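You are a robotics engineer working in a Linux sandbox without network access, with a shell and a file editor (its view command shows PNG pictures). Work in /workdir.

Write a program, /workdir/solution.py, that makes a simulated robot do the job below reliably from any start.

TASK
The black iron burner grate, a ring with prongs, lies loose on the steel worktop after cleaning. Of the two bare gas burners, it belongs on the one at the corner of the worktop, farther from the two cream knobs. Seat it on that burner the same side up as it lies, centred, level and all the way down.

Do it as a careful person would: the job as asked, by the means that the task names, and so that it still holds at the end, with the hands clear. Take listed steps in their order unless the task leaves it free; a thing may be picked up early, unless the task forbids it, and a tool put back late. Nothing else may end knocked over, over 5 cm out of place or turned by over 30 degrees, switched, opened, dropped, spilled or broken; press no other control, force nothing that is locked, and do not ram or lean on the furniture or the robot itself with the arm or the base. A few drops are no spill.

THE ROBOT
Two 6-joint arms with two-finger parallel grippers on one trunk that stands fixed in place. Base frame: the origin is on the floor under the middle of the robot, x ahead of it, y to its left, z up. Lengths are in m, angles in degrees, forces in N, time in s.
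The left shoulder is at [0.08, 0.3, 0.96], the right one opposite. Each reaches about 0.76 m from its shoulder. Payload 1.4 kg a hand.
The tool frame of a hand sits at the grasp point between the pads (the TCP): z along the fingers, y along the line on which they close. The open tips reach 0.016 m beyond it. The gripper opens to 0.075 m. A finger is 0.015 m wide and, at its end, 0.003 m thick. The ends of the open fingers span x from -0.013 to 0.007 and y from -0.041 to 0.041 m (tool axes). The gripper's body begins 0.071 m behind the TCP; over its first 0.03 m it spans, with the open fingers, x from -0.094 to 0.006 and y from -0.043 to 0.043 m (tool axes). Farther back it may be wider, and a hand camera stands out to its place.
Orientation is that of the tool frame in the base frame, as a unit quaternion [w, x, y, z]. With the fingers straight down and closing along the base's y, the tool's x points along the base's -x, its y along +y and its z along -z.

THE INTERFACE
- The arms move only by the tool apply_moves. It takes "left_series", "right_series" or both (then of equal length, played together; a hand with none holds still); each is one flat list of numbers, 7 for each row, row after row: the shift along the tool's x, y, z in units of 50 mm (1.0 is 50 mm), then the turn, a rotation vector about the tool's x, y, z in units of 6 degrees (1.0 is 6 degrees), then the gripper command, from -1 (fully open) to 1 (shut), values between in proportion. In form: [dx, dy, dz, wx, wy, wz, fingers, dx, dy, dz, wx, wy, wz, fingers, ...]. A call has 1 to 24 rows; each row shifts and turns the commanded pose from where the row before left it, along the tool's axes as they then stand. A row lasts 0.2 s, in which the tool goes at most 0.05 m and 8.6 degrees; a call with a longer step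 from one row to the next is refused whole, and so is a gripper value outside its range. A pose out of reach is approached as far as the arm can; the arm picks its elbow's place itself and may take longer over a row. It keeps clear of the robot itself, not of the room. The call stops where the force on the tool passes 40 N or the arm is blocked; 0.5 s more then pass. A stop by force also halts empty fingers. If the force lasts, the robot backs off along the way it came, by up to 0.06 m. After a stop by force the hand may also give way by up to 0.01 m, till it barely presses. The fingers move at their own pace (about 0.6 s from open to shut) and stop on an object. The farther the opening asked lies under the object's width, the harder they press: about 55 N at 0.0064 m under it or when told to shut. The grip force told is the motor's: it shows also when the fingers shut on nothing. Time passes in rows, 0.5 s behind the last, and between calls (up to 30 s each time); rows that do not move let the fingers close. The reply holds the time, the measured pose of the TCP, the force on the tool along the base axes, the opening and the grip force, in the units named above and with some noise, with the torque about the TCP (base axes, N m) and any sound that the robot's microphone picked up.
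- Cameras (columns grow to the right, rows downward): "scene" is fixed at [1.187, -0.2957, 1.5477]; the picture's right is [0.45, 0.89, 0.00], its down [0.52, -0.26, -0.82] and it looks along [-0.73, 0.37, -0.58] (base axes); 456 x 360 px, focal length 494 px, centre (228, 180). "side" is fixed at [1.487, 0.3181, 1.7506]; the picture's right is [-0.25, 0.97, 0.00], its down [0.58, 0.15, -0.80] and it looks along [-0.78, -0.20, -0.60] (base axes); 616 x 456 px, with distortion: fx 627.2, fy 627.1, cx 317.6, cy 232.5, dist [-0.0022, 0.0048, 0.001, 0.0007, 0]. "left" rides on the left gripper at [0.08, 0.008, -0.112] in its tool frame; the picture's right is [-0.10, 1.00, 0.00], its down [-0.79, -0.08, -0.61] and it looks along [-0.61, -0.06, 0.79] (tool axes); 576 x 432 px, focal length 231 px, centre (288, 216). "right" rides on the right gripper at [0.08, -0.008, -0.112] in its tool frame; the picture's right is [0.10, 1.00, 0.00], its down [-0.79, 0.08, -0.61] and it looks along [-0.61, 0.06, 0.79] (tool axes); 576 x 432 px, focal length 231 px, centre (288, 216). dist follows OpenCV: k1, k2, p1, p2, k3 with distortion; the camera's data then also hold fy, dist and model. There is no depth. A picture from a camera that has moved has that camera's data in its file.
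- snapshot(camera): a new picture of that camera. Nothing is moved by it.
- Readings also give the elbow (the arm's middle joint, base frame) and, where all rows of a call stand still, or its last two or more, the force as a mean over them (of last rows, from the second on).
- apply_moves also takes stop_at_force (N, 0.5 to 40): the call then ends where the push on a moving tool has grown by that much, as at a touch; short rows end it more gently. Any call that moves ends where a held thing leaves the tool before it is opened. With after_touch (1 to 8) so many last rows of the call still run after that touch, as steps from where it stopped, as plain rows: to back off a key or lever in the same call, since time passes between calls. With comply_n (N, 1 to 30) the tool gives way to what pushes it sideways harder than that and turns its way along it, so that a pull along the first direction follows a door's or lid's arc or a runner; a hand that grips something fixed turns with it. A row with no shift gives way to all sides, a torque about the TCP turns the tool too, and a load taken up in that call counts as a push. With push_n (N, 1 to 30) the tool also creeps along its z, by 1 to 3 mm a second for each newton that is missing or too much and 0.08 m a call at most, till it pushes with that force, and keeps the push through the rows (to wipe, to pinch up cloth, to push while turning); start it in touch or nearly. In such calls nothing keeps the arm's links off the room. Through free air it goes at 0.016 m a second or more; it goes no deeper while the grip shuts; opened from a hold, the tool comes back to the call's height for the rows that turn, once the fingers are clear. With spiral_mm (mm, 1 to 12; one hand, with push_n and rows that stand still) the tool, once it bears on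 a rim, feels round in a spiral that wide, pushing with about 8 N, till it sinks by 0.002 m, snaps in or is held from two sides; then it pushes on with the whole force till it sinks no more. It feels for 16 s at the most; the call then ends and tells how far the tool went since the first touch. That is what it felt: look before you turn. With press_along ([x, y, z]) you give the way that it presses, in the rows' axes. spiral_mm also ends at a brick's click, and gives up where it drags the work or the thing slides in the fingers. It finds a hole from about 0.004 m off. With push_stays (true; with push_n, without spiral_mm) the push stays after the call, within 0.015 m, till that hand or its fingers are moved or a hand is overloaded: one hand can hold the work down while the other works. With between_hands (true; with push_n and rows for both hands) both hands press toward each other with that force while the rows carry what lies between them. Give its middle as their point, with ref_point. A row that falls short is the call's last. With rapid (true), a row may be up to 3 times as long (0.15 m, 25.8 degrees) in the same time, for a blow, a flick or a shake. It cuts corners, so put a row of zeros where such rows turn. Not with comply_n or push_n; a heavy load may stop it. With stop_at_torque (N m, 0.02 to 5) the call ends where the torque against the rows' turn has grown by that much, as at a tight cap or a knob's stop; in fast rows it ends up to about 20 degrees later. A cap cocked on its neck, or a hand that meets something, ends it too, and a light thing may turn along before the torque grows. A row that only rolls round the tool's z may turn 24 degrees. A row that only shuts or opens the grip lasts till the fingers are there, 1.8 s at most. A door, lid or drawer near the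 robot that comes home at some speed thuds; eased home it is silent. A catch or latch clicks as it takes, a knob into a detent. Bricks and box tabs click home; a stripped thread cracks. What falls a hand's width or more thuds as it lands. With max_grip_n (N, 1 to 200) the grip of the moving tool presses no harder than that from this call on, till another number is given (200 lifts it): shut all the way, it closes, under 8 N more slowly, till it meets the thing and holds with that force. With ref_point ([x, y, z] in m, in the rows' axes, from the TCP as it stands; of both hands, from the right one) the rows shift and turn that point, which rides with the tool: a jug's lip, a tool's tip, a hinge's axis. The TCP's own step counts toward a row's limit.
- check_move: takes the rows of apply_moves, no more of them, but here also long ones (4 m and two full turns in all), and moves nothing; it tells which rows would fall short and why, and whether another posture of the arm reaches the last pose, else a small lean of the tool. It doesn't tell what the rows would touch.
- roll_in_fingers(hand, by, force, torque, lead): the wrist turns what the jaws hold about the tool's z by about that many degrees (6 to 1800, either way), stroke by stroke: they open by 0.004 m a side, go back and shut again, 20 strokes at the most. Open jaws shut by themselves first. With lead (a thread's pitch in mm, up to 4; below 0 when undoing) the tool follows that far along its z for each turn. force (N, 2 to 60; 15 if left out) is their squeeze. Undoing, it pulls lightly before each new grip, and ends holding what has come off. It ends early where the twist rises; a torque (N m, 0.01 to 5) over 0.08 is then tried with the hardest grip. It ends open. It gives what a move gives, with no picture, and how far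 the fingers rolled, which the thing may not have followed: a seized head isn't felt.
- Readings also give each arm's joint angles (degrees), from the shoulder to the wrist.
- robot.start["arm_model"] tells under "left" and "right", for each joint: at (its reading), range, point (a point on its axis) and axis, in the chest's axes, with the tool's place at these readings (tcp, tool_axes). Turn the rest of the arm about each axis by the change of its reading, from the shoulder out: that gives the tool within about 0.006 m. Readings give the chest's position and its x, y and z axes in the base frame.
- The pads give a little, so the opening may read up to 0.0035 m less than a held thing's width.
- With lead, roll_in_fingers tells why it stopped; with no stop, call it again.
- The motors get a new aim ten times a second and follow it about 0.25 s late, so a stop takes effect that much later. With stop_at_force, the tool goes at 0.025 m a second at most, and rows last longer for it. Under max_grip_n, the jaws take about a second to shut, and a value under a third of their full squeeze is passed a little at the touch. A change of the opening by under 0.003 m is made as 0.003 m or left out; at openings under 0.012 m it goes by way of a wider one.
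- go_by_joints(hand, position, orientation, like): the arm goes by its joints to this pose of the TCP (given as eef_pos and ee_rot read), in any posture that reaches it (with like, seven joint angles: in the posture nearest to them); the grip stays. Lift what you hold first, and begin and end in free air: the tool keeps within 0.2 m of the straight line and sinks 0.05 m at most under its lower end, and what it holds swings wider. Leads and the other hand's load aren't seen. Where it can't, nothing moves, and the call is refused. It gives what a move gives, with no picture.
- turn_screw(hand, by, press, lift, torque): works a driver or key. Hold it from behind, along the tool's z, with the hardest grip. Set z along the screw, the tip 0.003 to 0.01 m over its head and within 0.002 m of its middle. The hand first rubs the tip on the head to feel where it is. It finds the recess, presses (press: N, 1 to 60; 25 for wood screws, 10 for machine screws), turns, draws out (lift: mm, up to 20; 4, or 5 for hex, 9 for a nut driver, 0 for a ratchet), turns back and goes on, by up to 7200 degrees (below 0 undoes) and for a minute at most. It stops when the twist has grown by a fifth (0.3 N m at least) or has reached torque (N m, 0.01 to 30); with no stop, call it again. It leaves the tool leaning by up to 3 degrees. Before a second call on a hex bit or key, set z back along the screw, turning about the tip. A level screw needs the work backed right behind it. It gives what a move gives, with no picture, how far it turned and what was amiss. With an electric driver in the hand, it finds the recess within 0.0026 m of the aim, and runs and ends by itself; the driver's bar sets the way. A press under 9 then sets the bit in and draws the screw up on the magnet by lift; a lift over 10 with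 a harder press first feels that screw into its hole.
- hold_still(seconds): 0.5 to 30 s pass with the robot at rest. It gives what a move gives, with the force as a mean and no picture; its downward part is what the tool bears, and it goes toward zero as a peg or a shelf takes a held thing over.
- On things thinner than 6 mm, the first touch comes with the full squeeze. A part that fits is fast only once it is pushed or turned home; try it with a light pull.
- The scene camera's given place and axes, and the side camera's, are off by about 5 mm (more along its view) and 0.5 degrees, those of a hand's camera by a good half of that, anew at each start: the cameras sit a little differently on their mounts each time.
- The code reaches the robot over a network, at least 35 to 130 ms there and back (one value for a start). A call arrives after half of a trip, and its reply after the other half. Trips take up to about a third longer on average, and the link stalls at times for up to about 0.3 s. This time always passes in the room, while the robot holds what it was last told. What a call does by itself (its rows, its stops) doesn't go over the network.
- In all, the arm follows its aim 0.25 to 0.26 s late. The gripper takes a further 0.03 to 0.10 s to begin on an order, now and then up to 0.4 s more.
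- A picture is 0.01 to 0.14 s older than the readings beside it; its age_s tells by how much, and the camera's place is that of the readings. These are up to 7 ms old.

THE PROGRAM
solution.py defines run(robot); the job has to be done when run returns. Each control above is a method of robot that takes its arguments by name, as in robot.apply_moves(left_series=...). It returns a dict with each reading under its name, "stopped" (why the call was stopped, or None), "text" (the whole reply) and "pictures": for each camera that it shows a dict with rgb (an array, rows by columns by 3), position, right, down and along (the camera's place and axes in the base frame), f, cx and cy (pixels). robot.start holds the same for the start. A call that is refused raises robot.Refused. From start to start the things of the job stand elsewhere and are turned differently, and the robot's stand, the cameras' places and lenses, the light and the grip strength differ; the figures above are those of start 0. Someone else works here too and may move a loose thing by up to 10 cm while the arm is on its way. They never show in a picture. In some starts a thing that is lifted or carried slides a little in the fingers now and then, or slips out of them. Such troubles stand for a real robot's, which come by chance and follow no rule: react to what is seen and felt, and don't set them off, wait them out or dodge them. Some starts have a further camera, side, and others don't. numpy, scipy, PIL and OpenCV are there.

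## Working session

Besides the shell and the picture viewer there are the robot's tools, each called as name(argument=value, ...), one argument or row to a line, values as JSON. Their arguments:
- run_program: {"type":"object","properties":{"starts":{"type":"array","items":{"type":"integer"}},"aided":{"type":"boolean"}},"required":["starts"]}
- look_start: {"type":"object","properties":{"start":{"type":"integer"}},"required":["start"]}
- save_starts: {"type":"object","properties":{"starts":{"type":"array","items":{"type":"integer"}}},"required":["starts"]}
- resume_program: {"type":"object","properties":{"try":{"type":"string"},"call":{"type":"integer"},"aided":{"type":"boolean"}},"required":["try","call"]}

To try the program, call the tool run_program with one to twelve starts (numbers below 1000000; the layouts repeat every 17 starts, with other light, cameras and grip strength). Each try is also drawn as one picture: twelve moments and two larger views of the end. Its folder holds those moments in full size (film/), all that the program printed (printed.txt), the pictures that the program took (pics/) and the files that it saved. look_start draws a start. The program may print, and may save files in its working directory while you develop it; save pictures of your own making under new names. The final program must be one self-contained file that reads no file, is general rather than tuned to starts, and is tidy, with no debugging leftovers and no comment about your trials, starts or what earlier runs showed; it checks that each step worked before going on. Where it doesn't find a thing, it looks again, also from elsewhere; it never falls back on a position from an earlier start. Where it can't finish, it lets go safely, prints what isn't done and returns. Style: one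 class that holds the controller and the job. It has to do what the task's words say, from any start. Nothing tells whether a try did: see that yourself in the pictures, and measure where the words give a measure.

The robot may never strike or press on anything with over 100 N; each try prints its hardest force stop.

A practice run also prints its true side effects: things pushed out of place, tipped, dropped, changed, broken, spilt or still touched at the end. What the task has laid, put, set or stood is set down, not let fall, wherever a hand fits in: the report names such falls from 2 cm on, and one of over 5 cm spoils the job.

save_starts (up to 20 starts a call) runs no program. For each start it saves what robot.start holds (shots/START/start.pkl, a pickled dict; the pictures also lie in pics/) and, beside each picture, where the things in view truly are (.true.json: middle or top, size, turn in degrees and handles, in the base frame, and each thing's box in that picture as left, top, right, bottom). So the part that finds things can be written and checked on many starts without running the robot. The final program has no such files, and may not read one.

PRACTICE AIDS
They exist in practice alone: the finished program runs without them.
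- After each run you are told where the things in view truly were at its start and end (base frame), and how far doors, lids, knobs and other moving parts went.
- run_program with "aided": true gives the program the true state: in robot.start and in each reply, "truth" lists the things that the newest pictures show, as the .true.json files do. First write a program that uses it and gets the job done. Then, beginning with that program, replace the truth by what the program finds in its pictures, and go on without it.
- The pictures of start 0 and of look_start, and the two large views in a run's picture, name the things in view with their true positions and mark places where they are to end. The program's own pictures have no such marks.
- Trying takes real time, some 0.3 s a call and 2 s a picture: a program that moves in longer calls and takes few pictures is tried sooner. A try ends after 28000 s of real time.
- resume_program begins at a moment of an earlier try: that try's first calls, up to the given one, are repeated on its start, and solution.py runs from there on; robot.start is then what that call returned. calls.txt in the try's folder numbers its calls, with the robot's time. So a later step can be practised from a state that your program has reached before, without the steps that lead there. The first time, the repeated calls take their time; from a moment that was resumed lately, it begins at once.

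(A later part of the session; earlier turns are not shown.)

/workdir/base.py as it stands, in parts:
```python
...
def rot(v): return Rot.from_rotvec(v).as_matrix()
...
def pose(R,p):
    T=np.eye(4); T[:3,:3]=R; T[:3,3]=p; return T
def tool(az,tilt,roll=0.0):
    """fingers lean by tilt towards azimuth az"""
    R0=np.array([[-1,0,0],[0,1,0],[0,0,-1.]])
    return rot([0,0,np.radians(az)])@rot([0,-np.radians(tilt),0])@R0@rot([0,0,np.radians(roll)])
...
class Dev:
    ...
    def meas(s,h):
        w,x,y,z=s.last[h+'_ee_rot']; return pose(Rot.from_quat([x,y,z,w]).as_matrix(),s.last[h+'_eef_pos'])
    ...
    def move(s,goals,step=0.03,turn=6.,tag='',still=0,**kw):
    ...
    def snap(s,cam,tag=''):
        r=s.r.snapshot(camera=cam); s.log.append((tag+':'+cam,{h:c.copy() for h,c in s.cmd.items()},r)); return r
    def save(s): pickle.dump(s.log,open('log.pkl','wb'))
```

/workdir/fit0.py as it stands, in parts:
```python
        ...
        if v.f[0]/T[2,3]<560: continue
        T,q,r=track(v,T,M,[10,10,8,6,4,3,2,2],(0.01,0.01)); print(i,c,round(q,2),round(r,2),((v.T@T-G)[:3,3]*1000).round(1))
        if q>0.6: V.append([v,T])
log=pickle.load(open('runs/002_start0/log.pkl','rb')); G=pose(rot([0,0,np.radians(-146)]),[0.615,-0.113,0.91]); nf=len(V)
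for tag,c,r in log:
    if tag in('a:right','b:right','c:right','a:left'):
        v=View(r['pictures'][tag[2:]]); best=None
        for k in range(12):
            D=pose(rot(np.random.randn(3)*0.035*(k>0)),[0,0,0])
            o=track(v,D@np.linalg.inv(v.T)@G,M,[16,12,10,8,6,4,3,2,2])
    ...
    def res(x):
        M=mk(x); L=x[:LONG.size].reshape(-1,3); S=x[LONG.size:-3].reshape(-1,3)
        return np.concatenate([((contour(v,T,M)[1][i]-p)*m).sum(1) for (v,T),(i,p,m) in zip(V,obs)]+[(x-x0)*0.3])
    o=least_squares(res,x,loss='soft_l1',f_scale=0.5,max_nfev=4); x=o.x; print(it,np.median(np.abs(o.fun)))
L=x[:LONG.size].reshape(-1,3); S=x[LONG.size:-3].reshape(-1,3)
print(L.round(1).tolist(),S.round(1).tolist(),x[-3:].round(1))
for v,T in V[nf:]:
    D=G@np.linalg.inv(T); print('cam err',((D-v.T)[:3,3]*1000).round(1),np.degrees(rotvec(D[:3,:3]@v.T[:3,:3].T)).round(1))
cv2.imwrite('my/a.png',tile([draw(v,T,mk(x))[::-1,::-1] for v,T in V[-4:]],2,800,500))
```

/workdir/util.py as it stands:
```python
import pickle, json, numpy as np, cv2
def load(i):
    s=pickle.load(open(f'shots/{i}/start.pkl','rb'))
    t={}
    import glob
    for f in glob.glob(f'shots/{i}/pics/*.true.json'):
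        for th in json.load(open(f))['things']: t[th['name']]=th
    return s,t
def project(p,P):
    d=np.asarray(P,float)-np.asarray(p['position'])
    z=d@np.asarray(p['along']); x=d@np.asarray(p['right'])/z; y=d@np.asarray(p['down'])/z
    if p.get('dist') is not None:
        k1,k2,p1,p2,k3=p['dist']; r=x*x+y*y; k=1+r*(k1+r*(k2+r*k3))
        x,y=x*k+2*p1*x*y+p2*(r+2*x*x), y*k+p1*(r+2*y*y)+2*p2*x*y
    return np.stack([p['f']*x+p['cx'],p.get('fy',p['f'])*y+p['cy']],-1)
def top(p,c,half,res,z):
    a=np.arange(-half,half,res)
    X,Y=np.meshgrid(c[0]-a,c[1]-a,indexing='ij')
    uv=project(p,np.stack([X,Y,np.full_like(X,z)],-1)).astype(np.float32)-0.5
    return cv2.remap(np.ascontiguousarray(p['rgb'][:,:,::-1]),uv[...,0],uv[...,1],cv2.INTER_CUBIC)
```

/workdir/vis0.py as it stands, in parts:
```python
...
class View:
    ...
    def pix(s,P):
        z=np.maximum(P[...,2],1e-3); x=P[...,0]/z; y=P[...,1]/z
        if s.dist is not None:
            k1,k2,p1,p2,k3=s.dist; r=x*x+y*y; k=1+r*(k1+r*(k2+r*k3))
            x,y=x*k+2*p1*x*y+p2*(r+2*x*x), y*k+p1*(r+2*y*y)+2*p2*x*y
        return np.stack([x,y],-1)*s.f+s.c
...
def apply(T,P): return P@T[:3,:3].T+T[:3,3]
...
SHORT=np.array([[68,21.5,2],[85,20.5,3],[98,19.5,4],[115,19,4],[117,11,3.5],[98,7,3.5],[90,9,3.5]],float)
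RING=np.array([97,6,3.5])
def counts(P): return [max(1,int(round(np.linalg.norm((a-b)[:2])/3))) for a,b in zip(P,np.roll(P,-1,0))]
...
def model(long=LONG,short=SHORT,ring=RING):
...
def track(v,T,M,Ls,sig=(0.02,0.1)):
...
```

View /workdir/my/a.png

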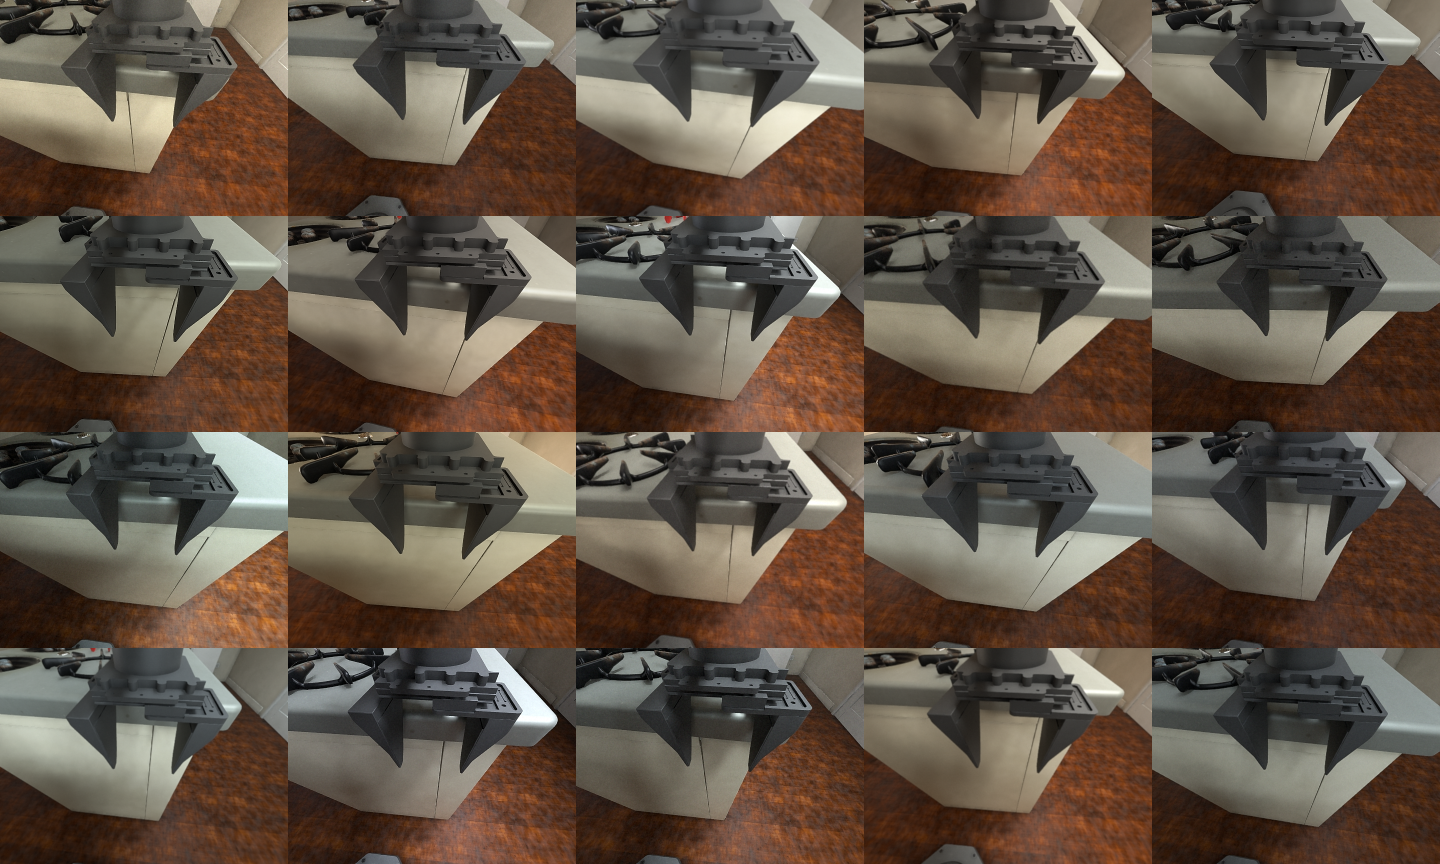

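```bash
cd /workdir; cat >> vis0.py <<'E'
def tcp(r,h):
    w,x,y,z=r[h+'_ee_rot']; return pose(Rot.from_quat([x,y,z,w]).as_matrix(),r[h+'_eef_pos'])
def hand_mask(v,H,width,grow=7):
    m=np.zeros(v.grey.shape,np.uint8); X=np.linalg.inv(v.T)@H
    parts=[[(x,y,z) for x in(-0.094,0.0) for y in(-0.043,0.043) for z in(-0.075,-0.16)]]
    for s in(-1,1):
        parts.append([(x,s*(width/2+y),z) for z,xs,t in((0.016,(-0.006,0.003),0.003),(-0.071,(-0.09,0.003),0.021),(-0.085,(-0.09,0.003),0.021)) for x in xs for y in(0,t)])
    for p in parts: cv2.fillConvexPoly(m,cv2.convexHull(v.pix(apply(X,np.array(p))).astype(np.int32)),1)
    v.mask=cv2.dilate(m,np.ones((2*grow+1,)*2,np.uint8))
def hand_views(path):
    log=pickle.load(open(path,'rb')); out=[]
    for tag,c,r in log:
        if 'time' in r: last=r; lt=tag
        for h in('left','right'):
            if h in r['pictures']:
                v=View(r['pictures'][h]); v.H=tcp(last,h); hand_mask(v,v.H,last[h+'_grip_width']); v.tag=lt+':'+h; v.r=r; out.append(v)
    return out
E
python3 - <<'E'
import re
s=open('/workdir/fit0.py').read()
s=s.replace("""for tag,c,r in log:
    if tag in""","""for v in hand_views('runs/002_start0/log.pkl'):
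    tag=v.tag
    if tag in""").replace("v=View(r['pictures'][tag[2:]]); best=None","best=None").replace("'a:left')","'a:left','b:left','e:right')")
s=s.replace("; print(i,c,round(q,2),round(r,2),((v.T@T-G)[:3,3]*1000).round(1))","; v.G=G").replace("<560","<400").replace("q>0.6","q>0.5")
s=s.replace("(x-x0)*0.3","(x-x0)*0.7").replace("max_nfev=4","max_nfev=4,bounds=(1.5,200)").replace("range(12)","range(40)").replace("D=pose(rot(np.random.randn(3)*0.035*(k>0)),[0,0,0])","D=pose(rot(np.random.randn(3)*0.035*(k>0)),np.random.randn(3)*0.005)")
s=s.replace("*m).sum(1) for (v,T)","*m).sum(1)*(0.35 if v.mask is None else 1) for (v,T)")
s=s.replace("for v,T in V[nf:]:","print('scale',np.mean([(np.linalg.inv(v.T)@v.G)[2,3]/T[2,3] for v,T in V[:nf]]),nf,np.mean([(v.T@T-v.G)[:3,3] for v,T in V[:nf]],0),np.std([(v.T@T-v.G)[:3,3] for v,T in V[:nf]],0))\nfor v,T in V[nf:]:\n    v.rgb=v.rgb.copy(); v.rgb[cv2.morphologyEx(v.mask,cv2.MORPH_GRADIENT,np.ones((2,2)))>0]=(0,0,255)")
s=s.replace("V[-4:]],2,800,500","V[nf:]],2,800,420")
open('/workdir/fit0.py','w').write(s)
E
time python3 fit0.py
```

```text
a:right 0.7892857142857143 0.4388330604571073
a:left 0.7703583061889251 0.45246117782184025
b:right 0.5977653631284916 0.5943743015876269
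b:left 0.7054545454545454 0.2716806179001916
c:right 0.7792 0.4110362334640947
e:right 0.6940639269406392 0.4711076968551969
0 0.08627447348359539
1 0.07459820745470326
2 0.0708489314305539
3 0.07002698450329853
4 0.06937902502373064
5 0.06915956092746017
6 0.06874265317037974
7 0.06851910244313635
[[43.6, 20.2, 3.4], [70.0, 20.9, 3.2], [97.9, 21.4, 3.4], [135.7, 20.7, 3.4], [140.5, 16.4, 3.4], [141.2, 5.5, 2.9], [138.2, 4.6, 3.2], [119.8, 10.3, 3.1], [95.5, 4.8, 3.7], [89.8, 7.4, 3.3], [70.2, 14.2, 2.4]] [[67.7, 19.7, 3.0], [84.7, 18.5, 4.6], [98.0, 20.9, 4.0], [117.2, 19.3, 4.6], [120.5, 11.5, 3.5], [94.8, 4.1, 2.9], [89.5, 7.4, 2.5]] [96.9  5.2  3.7]
scale 0.9856834906623541 26 [-0.00143493  0.00124928 -0.01122502] [0.0077954  0.00705628 0.00455322]
cam err [-4.1  4.   5.1] [-2.7  0.2 -1.5]
cam err [-4.4  5.9  0.8] [ 1.  -3.  -1.3]
cam err [-3.7  6.5  4.2] [-2.7  0.4 -1.4]
cam err [-2.2  4.2 -1.2] [ 1.1 -3.2 -1.4]
cam err [ 1.1  6.8 -2.6] [-2.2  1.2 -1.4]
cam err [-5.7  3.6  3.7] [-2.2  0.6 -1.7]
real	0m46.395s
user	0m50.435s
sys	0m0.602s
```

View /workdir/my/a.png

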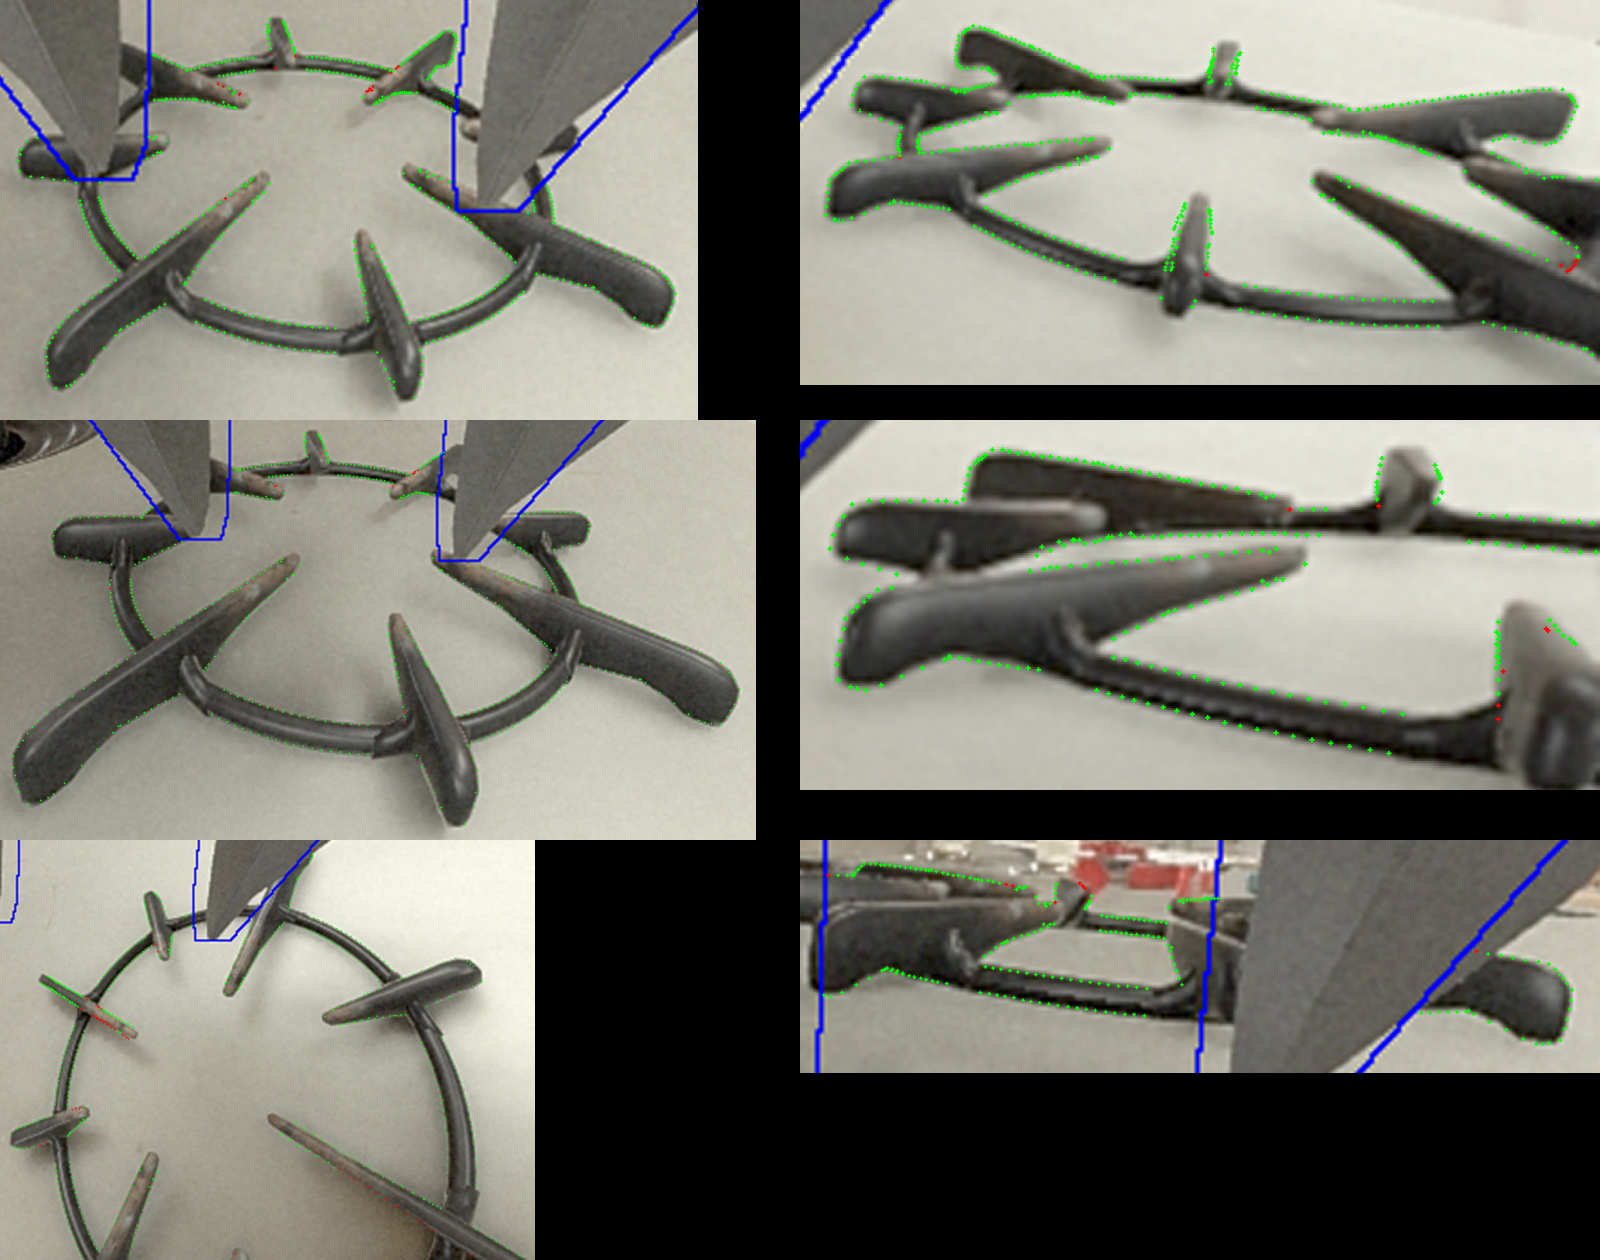

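```bash
cd /workdir; python3 - <<'E'
import re
s=open('vis0.py').read()
s=re.sub(r"LONG=np.array\(.*\n","LONG=np.array([[42.9,19.9,3.2],[96,20.3,3.3],[133.4,20.1,3.3],[138.1,16,3.3],[138.8,5,2.9],[135.8,3.8,3.2],[117.8,9.9,3.1],[94,4.6,3.5],[88.3,7.2,3.2],[69,14,2.5]])\n",s)
s=re.sub(r"SHORT=np.array\(.*\n","SHORT=np.array([[66.5,19.6,3.0],[96,20,3.7],[115,19,4.0],[118,11.3,3.4],[93.2,4,2.9],[88,7.3,2.5]])\n",s)
s=s.replace("RING=np.array([97,6,3.5])","RING=np.array([95.3,4.9,3.6])")
s=s.replace("(0.016,(-0.006,0.003),0.003),(-0.071,(-0.09,0.003),0.021),(-0.085,(-0.09,0.003),0.021)","(0.018,(-0.006,0.006),0.003),(-0.066,(-0.09,0.004),0.024),(-0.085,(-0.09,0.004),0.024)")
open('vis0.py','w').write(s)
E
cat > e2.py <<'E'
def truthG(r):
    t=[t for t in r['truth'] if t['name']=='burner grate'][0]
    return pose(rot([0,0,np.radians(t['yaw'])]),[*t['centre'][:2],0.91])
def servo(d,h,G,n=3,tag='',**kw):
    for i in range(n):
        M=d.meas(h); C=d.cmd[h]
        if i and np.linalg.norm((G-M)[:3,3])<0.001: break
        d.move({h:pose(G[:3,:3]@M[:3,:3].T@C[:3,:3],C[:3,3]+G[:3,3]-M[:3,3])},tag=tag,**kw)
        print('      left over',((G-d.meas(h))[:3,3]*1000).round(1))
def sh(T,v): return pose(T[:3,:3],T[:3,3]+v)
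def see(d,h,G,M,n=12):
    r=d.snap(h); v=View(r['pictures'][h]); hand_mask(v,d.meas(h),d.last[h+'_grip_width']); best=None
    for k in range(n):
        D=pose(rot(np.random.randn(3)*0.03*(k>0)),np.random.randn(3)*0.005*(k>0))
        try: o=track(v,D@np.linalg.inv(v.T)@G,M,[16,12,10,8,6,4,3,2,2])
        except Exception: continue
        if best is None or o[1]>best[1]: best=o
    G=v.T@best[0]; X=np.linalg.inv(G)@d.meas(h)
    print('   see',round(best[1],2),G[:3,3].round(4),'tcp in grate r,z',round(np.hypot(*X[:2,3]),4),X[2,3].round(4),'tilt',np.degrees(np.arccos(-X[2,2])).round(1))
    return G
def run(robot):
    d=Dev(robot); M=model(); h='right'
    d.move({h:sh(d.cmd[h],[0,0,0.12]) for h in d.cmd},tag='up')
    for r,tilt in [(0.083,25),(0.083,42),(0.12,40),(0.065,30)]:
        G=truthG(d.last)
        az=np.degrees(np.arctan2(G[1,3]+0.3,G[0,3]-0.06)-np.arctan2(G[1,0],G[0,0])); a=45+90*round((az-45)/90)
        X=pose(tool(a,tilt),[-r*np.cos(np.radians(a)),-r*np.sin(np.radians(a)),0.019])
        d.grip[h]=0.2
        servo(d,h,sh(G@X,[0,0,0.06]),1,'pre'); G=see(d,h,G,M)
        servo(d,h,sh(G@X,[0,0,0.02]),1,'pre2'); G=see(d,h,G,M,3)
        servo(d,h,G@X,3,'at',step=0.01); G=see(d,h,G,M,3)
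        d.grip[h]=1; d.move({h:d.cmd[h]},tag='shut',still=2); C=d.cmd[h]; G=see(d,h,G,M,3); Y=np.linalg.inv(d.meas(h))@G
        for z in (0.02,0.04,0.06,0.09):
            d.move({h:sh(C,[0,0,z])},step=0.008,tag='lift')
        see(d,h,d.meas(h)@Y,M)
        d.move({h:d.cmd[h]},tag='hold',still=15); d.snap('side'); see(d,h,d.meas(h)@Y,M)
        d.move({h:C},step=0.008,tag='down')
        d.grip[h]=0.2; d.move({h:d.cmd[h]},tag='open',still=2)
        d.move({h:sh(C,[0,0,0.08])},tag='away')
    d.save()
E
(cat base.py; grep -v "^from base" vis0.py; cat e2.py) > solution.py
```

```text
(no output)
```

run_program(
  starts=[1],
  aided=true,
)

```text
start 1: the program ran to its end; ended at 101 s after 81 calls; force stops 0; side effects: none; picture: runs/003_start1/film.png
truly, at the start (base frame, m): burner grate middle [0.595, -0.207, 0.922], turned 61.0 degrees; right burner's grate seat top [0.629, 0.107, 0.91], turned -180.0 degrees; oven temperature dial middle [0.611, 0.22, 0.726], turned to 0.0 degrees (shut 0.0, open 260.0); drip bowl middle [0.629, 0.107, 0.893], turned -180.0 degrees
truly, at the end (base frame, m): burner grate middle [0.564, -0.219, 0.922], turned 60.0 degrees; right burner's grate seat top [0.629, 0.107, 0.91], turned -180.0 degrees; drip bowl middle [0.629, 0.107, 0.893], turned -180.0 degrees; oven temperature dial middle [0.611, 0.22, 0.726], turned to 0.0 degrees (shut 0.0, open 260.0)
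truly, parts that move: oven temperature dial turns from 0 (shut) to 260 (open) degrees: 0 at the start, 0 to 0 on the way, 0 at the end
.5108 -0.2337  0.9262] dp=[0.4 0.2 5.5] dr=[ 0.3 -0.6 -0.3] F=[0.4, -0.5, 2.0] M=[0.11, 0.07, 0.06] w=0.0057 g=52.3 q=[7.7, 24.6, 0.0, 88.7, 38.1, 85.9, -8.3] stop=None
     grate [0.571, -0.217, 0.922] 61.0 0 [0.91, 0.933]
   see 0.75 [ 0.5732 -0.216   0.9065] tcp in grate r,z 0.0652 0.0186 tilt 29.9
lift t=84.8 right p=[ 0.5005 -0.2353  0.9301] dp=[ -9.9  -1.4 -10.6] dr=[-0.1  2.5 -0.3] F=[-7.6, -1.7, -6.6] M=[0.07, -0.07, 0.02] w=0.0059 g=51.9 q=[7.7, 24.6, 0.0, 87.0, 42.6, 86.0, -8.3] stop=None
     grate [0.56, -0.219, 0.923] 61.0 1 [0.909, 0.938]
lift t=86.1 right p=[ 0.4916 -0.2369  0.9394] dp=[-18.8  -3.  -21.3] dr=[-0.6  5.5 -0.3] F=[-2.1, -0.1, -5.4] M=[-0.01, 0.15, -0.05] w=0.0059 g=52.0 q=[7.6, 25.3, 0.0, 83.2, 49.0, 86.0, -8.3] stop=None
     grate [0.551, -0.22, 0.929] 61.0 4 [0.907, 0.951]
lift t=87.3 right p=[ 0.4865 -0.2381  0.9519] dp=[-23.9  -4.2 -28.8] dr=[-1.   7.7 -0.5] F=[-10.6, -0.8, -9.6] M=[-0.01, 0.35, -0.03] w=0.0059 g=52.7 q=[7.6, 26.0, 0.0, 78.8, 54.7, 86.2, -8.3] stop=None
     grate [0.545, -0.222, 0.938] 61.0 7 [0.905, 0.971]
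lift t=88.7 right p=[ 0.4886 -0.2381  0.9822] dp=[-21.8  -4.2 -28.5] dr=[-1.1  7.6 -0.4] F=[-10.2, -1.2, -10.7] M=[-0.02, 0.22, -0.02] w=0.0059 g=51.6 q=[7.6, 26.9, 0.0, 70.6, 62.1, 86.3, -8.4] stop=None
     grate [0.545, -0.222, 0.959] 62.0 16 [0.9, 1.018]
   see 0.73 [ 0.5443 -0.2225  0.9463] tcp in grate r,z 0.0657 0.0179 tilt 37.3
hold t=93.3 right p=[ 0.4893 -0.2378  0.9828] dp=[-21.1  -3.9 -27.9] dr=[-1.1  7.5 -0.4] F=[-6.2, -0.8, -9.4] M=[-0.04, 0.35, -0.02] w=0.0057 g=52.3 q=[7.7, 26.9, 0.0, 70.5, 62.0, 86.3, -8.4] stop=None
     grate [0.545, -0.222, 0.959] 62.0 16 [0.9, 1.018]
   see 0.73 [ 0.5445 -0.2225  0.9464] tcp in grate r,z 0.0653 0.0183 tilt 37.6
down t=97.2 right p=[ 0.5045 -0.2355  0.9267] dp=[-5.9 -1.6  6. ] dr=[-0.3  1.4 -0.4] F=[5.1, 0.8, 6.9] M=[0.01, 0.37, 0.01] w=0.0059 g=52.1 q=[7.7, 24.7, 0.0, 87.9, 40.7, 86.2, -8.3] stop=None
     grate [0.564, -0.219, 0.922] 60.0 0 [0.91, 0.934]
open t=99.5 right p=[ 0.5041 -0.2364  0.927 ] dp=[-6.3 -2.5  6.3] dr=[-0.2  1.4 -0.5] F=[-0.6, -0.3, 0.4] M=[0.0, -0.01, 0.0] w=0.0297 g=0.0 q=[7.6, 24.7, 0.0, 87.9, 40.8, 86.2, -8.3] stop=None
     grate [0.564, -0.219, 0.922] 60.0 0 [0.91, 0.933]
away t=100.8 right p=[ 0.5093 -0.2354  0.9983] dp=[-1.1 -1.5 -2.4] dr=[-0.1  0.4 -0.2] F=[-4.6, -0.3, -3.4] M=[0.03, -0.1, -0.05] w=0.0297 g=0.1 q=[7.6, 24.7, 0.0, 71.8, 55.8, 86.1, -8.6] stop=None
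     grate [0.564, -0.219, 0.922] 60.0 0 [0.91, 0.933]
```

```bash
cd /workdir; sed -E 's/ q=\[[^]]*\] stop=None//; s/ right p=/ /; s/ M=\[[^]]*\]//; s/ +/ /g' runs/003_start1/printed.txt | awk '/^ grate/{printf "%s",$0; next} /^ left over/{printf "%s",$0; next} {printf "\n%s",$0}' | head -62 | cut -c1-200; ls runs/003_start1/pics | grep png | tr '\n' ' '
```

```text
up t=1.4 left p=[0.3969 0.296 1.002 ] dp=[-1.2 -1.2 -2.3] dr=[ 0. 0.3 -0.1] F=[-7.0, -0.1, -5.4] w=0.0751 g=0.1
up t=1.4 [ 0.3059 -0.2998 1. ] dp=[ 0. 0. -3.7] dr=[-0. 0.6 -0. ] F=[-2.1, -0.9, -3.5] w=0.0751 g=0.0 grate [0.595, -0.207, 0.922] 61.0 0 [0.91, 0.933]
pre t=3.7 [ 0.5109 -0.2329 0.9937] dp=[-4.3 -3. 1. ] dr=[-0. 0.4 -0.4] F=[-4.8, -1.9, -2.5] w=0.0302 g=0.1 grate [0.595, -0.207, 0.922] 61.0 0 [0.91, 0.933] left over [ 4.3 3. -4.7]
 see 0.84 [ 0.5952 -0.2058 0.9069] tcp in grate r,z 0.0905 0.0848 tilt 26.5
pre2 t=5.4 [ 0.5202 -0.2289 0.9532] dp=[-0.4 -1.8 6.5] dr=[ 0.3 -0.8 -0.5] F=[-0.1, 0.4, 3.3] w=0.0302 g=0.0 grate [0.595, -0.207, 0.922] 61.0 0 [0.91, 0.933] left over [-3.9 -1.2 -5.5]
 see 0.82 [ 0.5959 -0.2058 0.9068] tcp in grate r,z 0.08 0.045 tilt 26.0
at t=7.1 [ 0.5172 -0.2293 0.9254] dp=[-0.1 -1.2 4.6] dr=[ 0.3 -0.5 -0.5] F=[-6.3, -2.4, -1.5] w=0.0302 g=0.0 grate [0.595, -0.207, 0.922] 61.0 0 [0.91, 0.933] left over [-0.3 -0.7 1.9]
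at t=7.9 [ 0.5173 -0.2293 0.9256] dp=[ 0.2 -0.5 2.9] dr=[ 0.3 -0.2 -0.4] F=[-2.1, -0.6, -0.4] w=0.0302 g=0.0 grate [0.595, -0.207, 0.922] 61.0 0 [0.91, 0.933] left over [-0.4 -0.7 1.7]
at t=8.8 [ 0.5175 -0.2298 0.9257] dp=[ 0.8 -0.4 1.2] dr=[ 0.3 0.1 -0.3] F=[3.8, 0.7, 3.0] w=0.0302 g=0.2 grate [0.595, -0.207, 0.922] 61.0 0 [0.91, 0.933] left over [-0.6 -0.2 1.6]
 see 0.75 [ 0.5969 -0.2062 0.9069] tcp in grate r,z 0.0831 0.0177 tilt 24.4
shut t=10.5 [ 0.5172 -0.2282 0.9258] dp=[0.5 1.2 1.3] dr=[ 0.3 -0.1 -0.4] F=[4.2, 1.3, 1.3] w=0.0057 g=52.7 grate [0.595, -0.206, 0.922] 61.0 0 [0.91, 0.934]
 see 0.82 [ 0.5965 -0.2055 0.9069] tcp in grate r,z 0.0828 0.0176 tilt 24.8
lift t=12.0 [ 0.5089 -0.2299 0.9307] dp=[ -7.8 -0.5 -13.8] dr=[-0.1 2.7 -0.5] F=[-9.2, -1.6, -6.3] w=0.0059 g=52.8 grate [0.586, -0.208, 0.924] 61.0 1 [0.908, 0.94]
lift t=13.3 [ 0.5002 -0.2309 0.9437] dp=[-16.5 -1.5 -20.8] dr=[-0.6 5.3 -0.2] F=[-4.3, -0.8, -5.8] w=0.0059 g=51.9 grate [0.577, -0.209, 0.932] 61.0 5 [0.906, 0.958]
lift t=14.5 [ 0.4966 -0.2319 0.9605] dp=[-20.1 -2.5 -24. ] dr=[-0.9 6.6 -0.3] F=[-8.0, -0.9, -9.2] w=0.0059 g=51.9 grate [0.572, -0.21, 0.943] 61.0 9 [0.904, 0.981]
lift t=16.0 [ 0.4987 -0.2322 0.9907] dp=[-18. -2.8 -23.8] dr=[-0.9 6.8 -0.2] F=[-10.2, -1.0, -11.2] w=0.0057 g=51.6 grate [0.571, -0.211, 0.962] 62.0 17 [0.9, 1.025]
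 see 0.75 [ 0.5695 -0.2113 0.9495] tcp in grate r,z 0.083 0.0164 tilt 34.9
hold t=20.4 [ 0.4989 -0.2322 0.9911] dp=[-17.8 -2.8 -23.4] dr=[-1. 6.6 -0.3] F=[-6.4, -1.3, -9.8] w=0.0057 g=52.0 grate [0.572, -0.211, 0.962] 62.0 17 [0.9, 1.025]
 see 0.77 [ 0.57 -0.2113 0.9495] tcp in grate r,z 0.0833 0.0167 tilt 35.0
down t=24.3 [ 0.5116 -0.23 0.926 ] dp=[-5.1 -0.6 1.5] dr=[-0.1 1.8 -0.3] F=[7.1, 0.1, 4.7] w=0.0059 g=51.7 grate [0.589, -0.207, 0.922] 61.0 0 [0.91, 0.934]
open t=26.6 [ 0.5114 -0.2303 0.9261] dp=[-5.3 -0.9 1.6] dr=[-0. 2. -0.2] F=[0.0, 0.3, -0.2] w=0.0297 g=0.1 grate [0.589, -0.207, 0.922] 61.0 0 [0.91, 0.933]
away t=27.8 [ 0.5164 -0.2299 1.0066] dp=[-0.3 -0.5 2.1] dr=[ 0.2 -0.4 -0. ] F=[-10.1, -1.0, -4.6] w=0.0297 g=0.0 grate [0.589, -0.207, 0.922] 61.0 0 [0.91, 0.933]
pre t=29.1 [ 0.5105 -0.229 0.9851] dp=[ 1. 0.4 -1.8] dr=[-0.5 0.4 0.1] F=[6.5, 1.4, 2.3] w=0.0297 g=0.0 grate [0.589, -0.207, 0.922] 61.0 0 [0.91, 0.933] left over [-1.3 -0.9 3.9]
 see 0.8 [ 0.5904 -0.2097 0.9065] tcp in grate r,z 0.0835 0.0772 tilt 42.1
pre2 t=30.8 [ 0.5103 -0.232 0.956 ] dp=[0.1 2. 7.3] dr=[ 0.1 -0.6 0.1] F=[0.7, 1.1, 3.0] w=0.0297 g=0.0 grate [0.589, -0.207, 0.922] 61.0 0 [0.91, 0.933] left over [ 0.9 -1.6 -9. ]
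 see 0.76 [ 0.5911 -0.2096 0.9058] tcp in grate r,z 0.0846 0.0489 tilt 42.9
at t=32.6 [ 0.5123 -0.2329 0.925 ] dp=[0.5 2.6 6.2] dr=[ 0.4 -0.4 -0.1] F=[1.3, 0.0, 2.1] w=0.0297 g=0.1 grate [0.589, -0.207, 0.922] 61.0 0 [0.91, 0.933] left over [-0.4 -0.5 1.1]
at t=33.4 [ 0.5127 -0.2331 0.9245] dp=[1.3 2.9 4.6] dr=[ 0.3 -0.4 0.2] F=[0.9, 0.3, 1.3] w=0.0297 g=0.0 grate [0.589, -0.207, 0.922] 61.0 0 [0.91, 0.933] left over [-0.8 -0.3 1.6]
at t=34.3 [ 0.5119 -0.2339 0.9239] dp=[1.3 2.5 2.5] dr=[ 0.2 -0.3 0.3] F=[0.5, -0.1, 0.3] w=0.0297 g=0.1 grate [0.589, -0.207, 0.922] 61.0 0 [0.91, 0.933] left over [-0. 0.5 2.2]
 see 0.71 [ 0.5917 -0.2088 0.9059] tcp in grate r,z 0.0838 0.0172 tilt 41.5
shut t=36.0 [ 0.5116 -0.233 0.9237] dp=[1. 3.4 2.3] dr=[ 0.3 -0.2 0.5] F=[-2.1, 0.0, -0.3] w=0.0057 g=52.2 grate [0.589, -0.208, 0.922] 61.0 0 [0.91, 0.933]
 see 0.74 [ 0.5919 -0.2097 0.9058] tcp in grate r,z 0.0838 0.017 tilt 41.5
lift t=37.5 [ 0.5079 -0.2338 0.9289] dp=[ -2.7 2.6 -12.5] dr=[0.1 1.4 0.5] F=[0.7, 0.0, -6.0] w=0.0057 g=52.0 grate [0.585, -0.209, 0.924] 61.0 1 [0.908, 0.94]
lift t=38.7 [ 0.5021 -0.2349 0.9375] dp=[ -8.5 1.5 -23.9] dr=[-0.1 3.8 0.5] F=[0.3, 0.7, -7.9] w=0.0057 g=52.3 grate [0.579, -0.21, 0.929] 61.0 4 [0.907, 0.951]
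lift t=39.9 [ 0.4949 -0.2363 0.9485] dp=[-15.7 0.1 -32.9] dr=[-0.6 6.4 0.2] F=[-0.5, 0.2, -7.4] w=0.0057 g=52.2 grate [0.571, -0.212, 0.935] 61.0 6 [0.905, 0.966]
lift t=41.4 [ 0.4834 -0.2382 0.9678] dp=[-27.2 -1.8 -43.6] dr=[-1.1 9.9 0.1] F=[-0.7, 0.3, -8.4] w=0.0059 g=52.0 grate [0.558, -0.215, 0.948] 62.0 11 [0.903, 0.992]
 see 0.72 [ 0.5589 -0.2164 0.9346] tcp in grate r,z 0.0836 0.0167 tilt 42.4
hold t=45.9 [ 0.4836 -0.2382 0.9682] dp=[-27. -1.8 -43.2] dr=[-1.2 9.8 0.1] F=[-1.6, 0.0, -9.2] w=0.0057 g=51.8 grate [0.558, -0.215, 0.948] 62.0 11 [0.903, 0.993]
 see 0.74 [ 0.5589 -0.2164 0.935 ] tcp in grate r,z 0.0835 0.0166 tilt 42.6
down t=49.8 [ 0.502 -0.2353 0.924 ] dp=[-8.6 1.1 2.6] dr=[-0.2 2.2 0.2] F=[-1.0, 0.1, 6.0] w=0.0059 g=51.8 grate [0.579, -0.212, 0.922] 61.0 0 [0.91, 0.934]
open t=52.1 [ 0.5013 -0.2351 0.9242] dp=[-9.3 1.3 2.8] dr=[-0.1 2.3 0.3] F=[0.0, -0.7, 0.1] w=0.0297 g=0.0 grate [0.579, -0.212, 0.922] 61.0 0 [0.91, 0.933]
away t=53.4 [ 0.51 -0.2353 0.9933] dp=[-0.6 1.1 -8.1] dr=[-0.1 0.8 0.1] F=[-0.7, 0.6, -2.1] w=0.0297 g=0.0 grate [0.579, -0.212, 0.922] 61.0 0 [0.91, 0.933]
pre t=54.4 [ 0.4648 -0.2456 0.9946] dp=[ 0.6 0.5 -2.5] dr=[-0.5 0.6 0.3] F=[5.7, 1.5, 2.2] w=0.0297 g=0.1 grate [0.579, -0.212, 0.922] 61.0 0 [0.91, 0.933] left over [-1.2 0.5 -5.6]
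 see 0.85 [ 0.5802 -0.214 0.9062] tcp in grate r,z 0.1212 0.0863 tilt 41.0
pre2 t=56.2 [ 0.4651 -0.2485 0.9546] dp=[-0. 0.7 4.8] dr=[ 0.1 -0.5 0.2] F=[-4.4, 0.9, -0.9] w=0.0297 g=0.1 grate [0.579, -0.212, 0.922] 61.0 0 [0.91, 0.933] left over [ 0.6 -0.1 -7.3]
 see 0.84 [ 0.5808 -0.2131 0.9056] tcp in grate r,z 0.1218 0.0471 tilt 41.2
at t=57.7 [ 0.4671 -0.248 0.9267] dp=[0.8 0.4 5. ] dr=[ 0.2 -0.4 -0.1] F=[-0.2, -0.3, 1.4] w=0.0297 g=0.1 grate [0.579, -0.212, 0.922] 61.0 0 [0.91, 0.933] left over [-0.8 0.2 -0.2]
 see 0.77 [ 0.5807 -0.2107 0.9051] tcp in grate r,z 0.1198 0.0199 tilt 39.8
shut t=59.4 [ 0.4662 -0.2469 0.9261] dp=[-0.1 1.5 4.4] dr=[ 0.3 -0.2 0.4] F=[0.1, -0.1, 1.7] w=0.0059 g=52.2 grate [0.579, -0.213, 0.922] 61.0 0 [0.91, 0.933]
 see 0.82 [ 0.5816 -0.2128 0.905 ] tcp in grate r,z 0.1206 0.0196 tilt 39.6
lift t=60.9 [ 0.4628 -0.2474 0.9324] dp=[-3.5 1. -9.3] dr=[0.2 1.3 0.4] F=[-1.9, 0.4, -4.7] w=0.0059 g=51.9 grate [0.576, -0.214, 0.924] 61.0 1 [0.908, 0.94]
lift t=62.1 [ 0.4582 -0.2479 0.9426] dp=[ -8.1 0.5 -19.1] dr=[-0.1 3.3 0.3] F=[-2.4, -0.8, -7.4] w=0.0059 g=51.9 grate [0.571, -0.215, 0.929] 61.0 4 [0.907, 0.952]
lift t=63.4 [ 0.4525 -0.2488 0.9545] dp=[-13.8 -0.4 -27.2] dr=[-0.5 5.5 0.3] F=[-1.0, -0.4, -8.9] w=0.0059 g=52.3 grate [0.564, -0.216, 0.936] 61.0 6 [0.905, 0.966]
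lift t=64.9 [ 0.4439 -0.2501 0.9768] dp=[-22.4 -1.7 -34.9] dr=[-0.8 8.3 0.2] F=[-4.2, 0.1, -9.8] w=0.0059 g=52.5 grate [0.554, -0.219, 0.948] 61.0 11 [0.903, 0.992]
 see 0.77 [ 0.5542 -0.2185 0.9338] tcp in grate r,z 0.1211 0.0187 tilt 42.1
hold t=69.4 [ 0.4443 -0.2505 0.9779] dp=[-22. -2.1 -33.8] dr=[-0.8 8.3 0.2] F=[-0.6, 0.0, -8.2] w=0.0059 g=52.5 grate [0.554, -0.219, 0.948] 61.0 11 [0.903, 0.994]
 see 0.76 [ 0.5542 -0.2186 0.9342] tcp in grate r,z 0.121 0.0193 tilt 42.2
down t=73.2 [ 0.4584 -0.2493 0.9267] dp=[-7.9 -0.9 5. ] dr=[-0.2 1.9 -0.1] F=[-1.8, -0.7, 7.6] w=0.0059 g=52.0 grate [0.571, -0.217, 0.922] 61.0 0 [0.91, 0.934]
open t=75.5 [ 0.4578 -0.2486 0.9268] dp=[-8.5 -0.2 5.1] dr=[-0.1 2. 0.1] F=[0.9, -0.1, 0.4] w=0.03 g=0.2 grate [0.571, -0.217, 0.922] 61.0 0 [0.91, 0.933]
away t=76.8 [ 0.4665 -0.2482 0.9954] dp=[ 0.2 0.2 -6.3] dr=[-0.1 0.8 0.1] F=[4.8, 0.6, 0.4] w=0.03 g=0.1 grate [0.571, -0.217, 0.922] 61.0 0 [0.91, 0.933]
pre t=77.9 [ 0.5078 -0.2365 0.9969] dp=[-0.6 -1.4 1.6] dr=[ 0.1 -0.5 0.2] F=[-9.1, -1.6, -4.6] w=0.03 g=0.0 grate [0.571, -0.217, 0.922] 61.0 0 [0.91, 0.933] left over [ 0.7 1.6 -7.9]
000_left.png 000_right.png 000_scene.png 000_side.png 003_right.png 006_right.png 010_right.png 013_right.png 019_right.png 021_side.png 022_right.png 028_right.png 031_right.png 035_right.png 038_right.png 044_right.png 046_side.png 047_right.png 053_right.png 056_right.png 058_right.png 060_right.png 066_right.png 069_side.png 070_right.png 076_right.png 078_right.png 081_right.png 083_right.png 089_right.png 092_side.png 093_right.png 
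```

```bash
cd /workdir; python3 - <<'E'
s=open('e2.py').read()
s=s[:s.index('def run(robot)')]
s=s.replace("        print('      left over',((G-d.meas(h))[:3,3]*1000).round(1))\n","")
s+='''
def grasp(G,h,kind,r,tilt):
    az=np.degrees(np.arctan2(G[1,3]-(0.3 if h=='left' else -0.3),G[0,3]-0.06)-np.arctan2(G[1,0],G[0,0]))
    if kind=='flat':
        a=45+90*round((az-45)/90); b=a+180
    else:
        a=90*round(az/90); b=a+(90 if a>az else -90)
    return pose(tool(a,tilt),[r*np.cos(np.radians(b)),r*np.sin(np.radians(b)),0.018])
def run(robot):
    d=Dev(robot); M=model(); h='right'
    d.move({h:sh(d.cmd[h],[0,0,0.12]) for h in d.cmd},tag='up')
    for kind,r,tilt in [('end',0.0925,30),('flat',0.086,42),('flat',0.065,42),('flat',0.12,42)]:
        G=truthG(d.last); X=grasp(G,h,kind,r,tilt); op=0.2 if kind=='flat' else -1
        print('=====',kind,r,tilt)
        d.grip[h]=op
        servo(d,h,sh(G@X,[0,0,0.06]),1,'pre'); G=see(d,h,G,M)
        servo(d,h,sh(G@X,[0,0,0.025]),2,'pre2'); G=see(d,h,G,M,3)
        servo(d,h,G@X,2,'at',step=0.01); G=see(d,h,G,M,3)
        d.grip[h]=1; d.move({h:d.cmd[h]},tag='shut',still=2); C=d.cmd[h]; G=see(d,h,G,M,3); Y=np.linalg.inv(d.meas(h))@G; A=d.meas(h)
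        for z in (0.01,0.02,0.03,0.04,0.05,0.06,0.07):
            servo(d,h,sh(A,[0,0,z]),1,step=0.008,tag='lift')
        see(d,h,d.meas(h)@Y,M)
        d.move({h:d.cmd[h]},tag='hold',still=22); d.snap('side'); see(d,h,d.meas(h)@Y,M)
        d.move({h:C},step=0.008,tag='down')
        d.grip[h]=op; d.move({h:d.cmd[h]},tag='open',still=2)
        d.move({h:sh(C,[0,0,0.08])},tag='away')
    d.save()
'''
open('e3.py','w').write(s)
E
(cat base.py; grep -v "^from base" vis0.py; cat e3.py; echo "    print('\n'*1500)") > solution.py
cat > pr.sh <<'E'
sed -E 's/ q=\[[^]]*\] stop=None//; s/ right p=/ /; s/ +/ /g' $1/printed.txt | awk '/^$/{next} /^ grate/{printf "%s",$0; next} {printf "\n%s",$0}' | cut -c1-220
E
```

```text
(no output)
```

run_program(
  starts=[1],
  aided=true,
)

```text
start 1: the program ran to its end; ended at 125 s after 94 calls; force stops 0; side effects: none; picture: runs/004_start1/film.png
truly, at the start (base frame, m): burner grate middle [0.595, -0.207, 0.922], turned 61.0 degrees; right burner's grate seat top [0.629, 0.107, 0.91], turned -180.0 degrees; oven temperature dial middle [0.611, 0.22, 0.726], turned to 0.0 degrees (shut 0.0, open 260.0); drip bowl middle [0.629, 0.107, 0.893], turned -180.0 degrees
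truly, at the end (base frame, m): burner grate middle [0.584, -0.213, 0.922], turned 60.0 degrees; right burner's grate seat top [0.629, 0.107, 0.91], turned -180.0 degrees; drip bowl middle [0.629, 0.107, 0.893], turned -180.0 degrees; oven temperature dial middle [0.611, 0.22, 0.726], turned to 0.0 degrees (shut 0.0, open 260.0)
truly, parts that move: oven temperature dial turns from 0 (shut) to 260 (open) degrees: 0 at the start, 0 to 0 on the way, 0 at the end
 F=[1.2, 1.4, -8.1] M=[-0.16, 0.34, -0.04] w=0.0057 g=52.0 q=[5.9, 4.9, 0.0, 103.5, 30.4, 83.3, -8.7] stop=None
     grate [0.584, -0.213, 0.958] 62.0 16 [0.901, 1.016]
   see 0.38 [ 0.5798 -0.1992  0.9535] tcp in grate r,z 0.1186 0.0181 tilt 52.0
down t=121.9 right p=[ 0.4703 -0.2444  0.9241] dp=[-1.6  1.   4.1] dr=[ 0.5 -0.1 -0.2] F=[1.1, -0.1, 0.7] M=[0.14, 0.26, -0.01] w=0.0059 g=52.0 q=[6.1, 7.5, 0.0, 116.4, 15.7, 83.6, -8.4] stop=None
     grate [0.584, -0.213, 0.922] 60.0 0 [0.91, 0.934]
open t=123.4 right p=[ 0.4704 -0.2447  0.924 ] dp=[-1.5  0.7  4. ] dr=[ 0.5 -0.1 -0.2] F=[-1.3, 0.0, 0.7] M=[0.09, 0.08, 0.02] w=0.03 g=0.1 q=[6.0, 7.5, 0.0, 116.4, 15.7, 83.7, -8.4] stop=None
     grate [0.584, -0.213, 0.922] 60.0 0 [0.91, 0.933]
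away t=124.7 right p=[ 0.4711 -0.2445  0.9944] dp=[-0.8  0.9 -5.6] dr=[ 0.2  0.6 -0.3] F=[-1.1, -0.3, -2.2] M=[0.04, -0.07, 0.01] w=0.03 g=0.1 q=[6.2, 5.0, 0.0, 102.4, 32.9, 84.0, -8.4] stop=None
     grate [0.584, -0.213, 0.922] 60.0 0 [0.91, 0.933]
```

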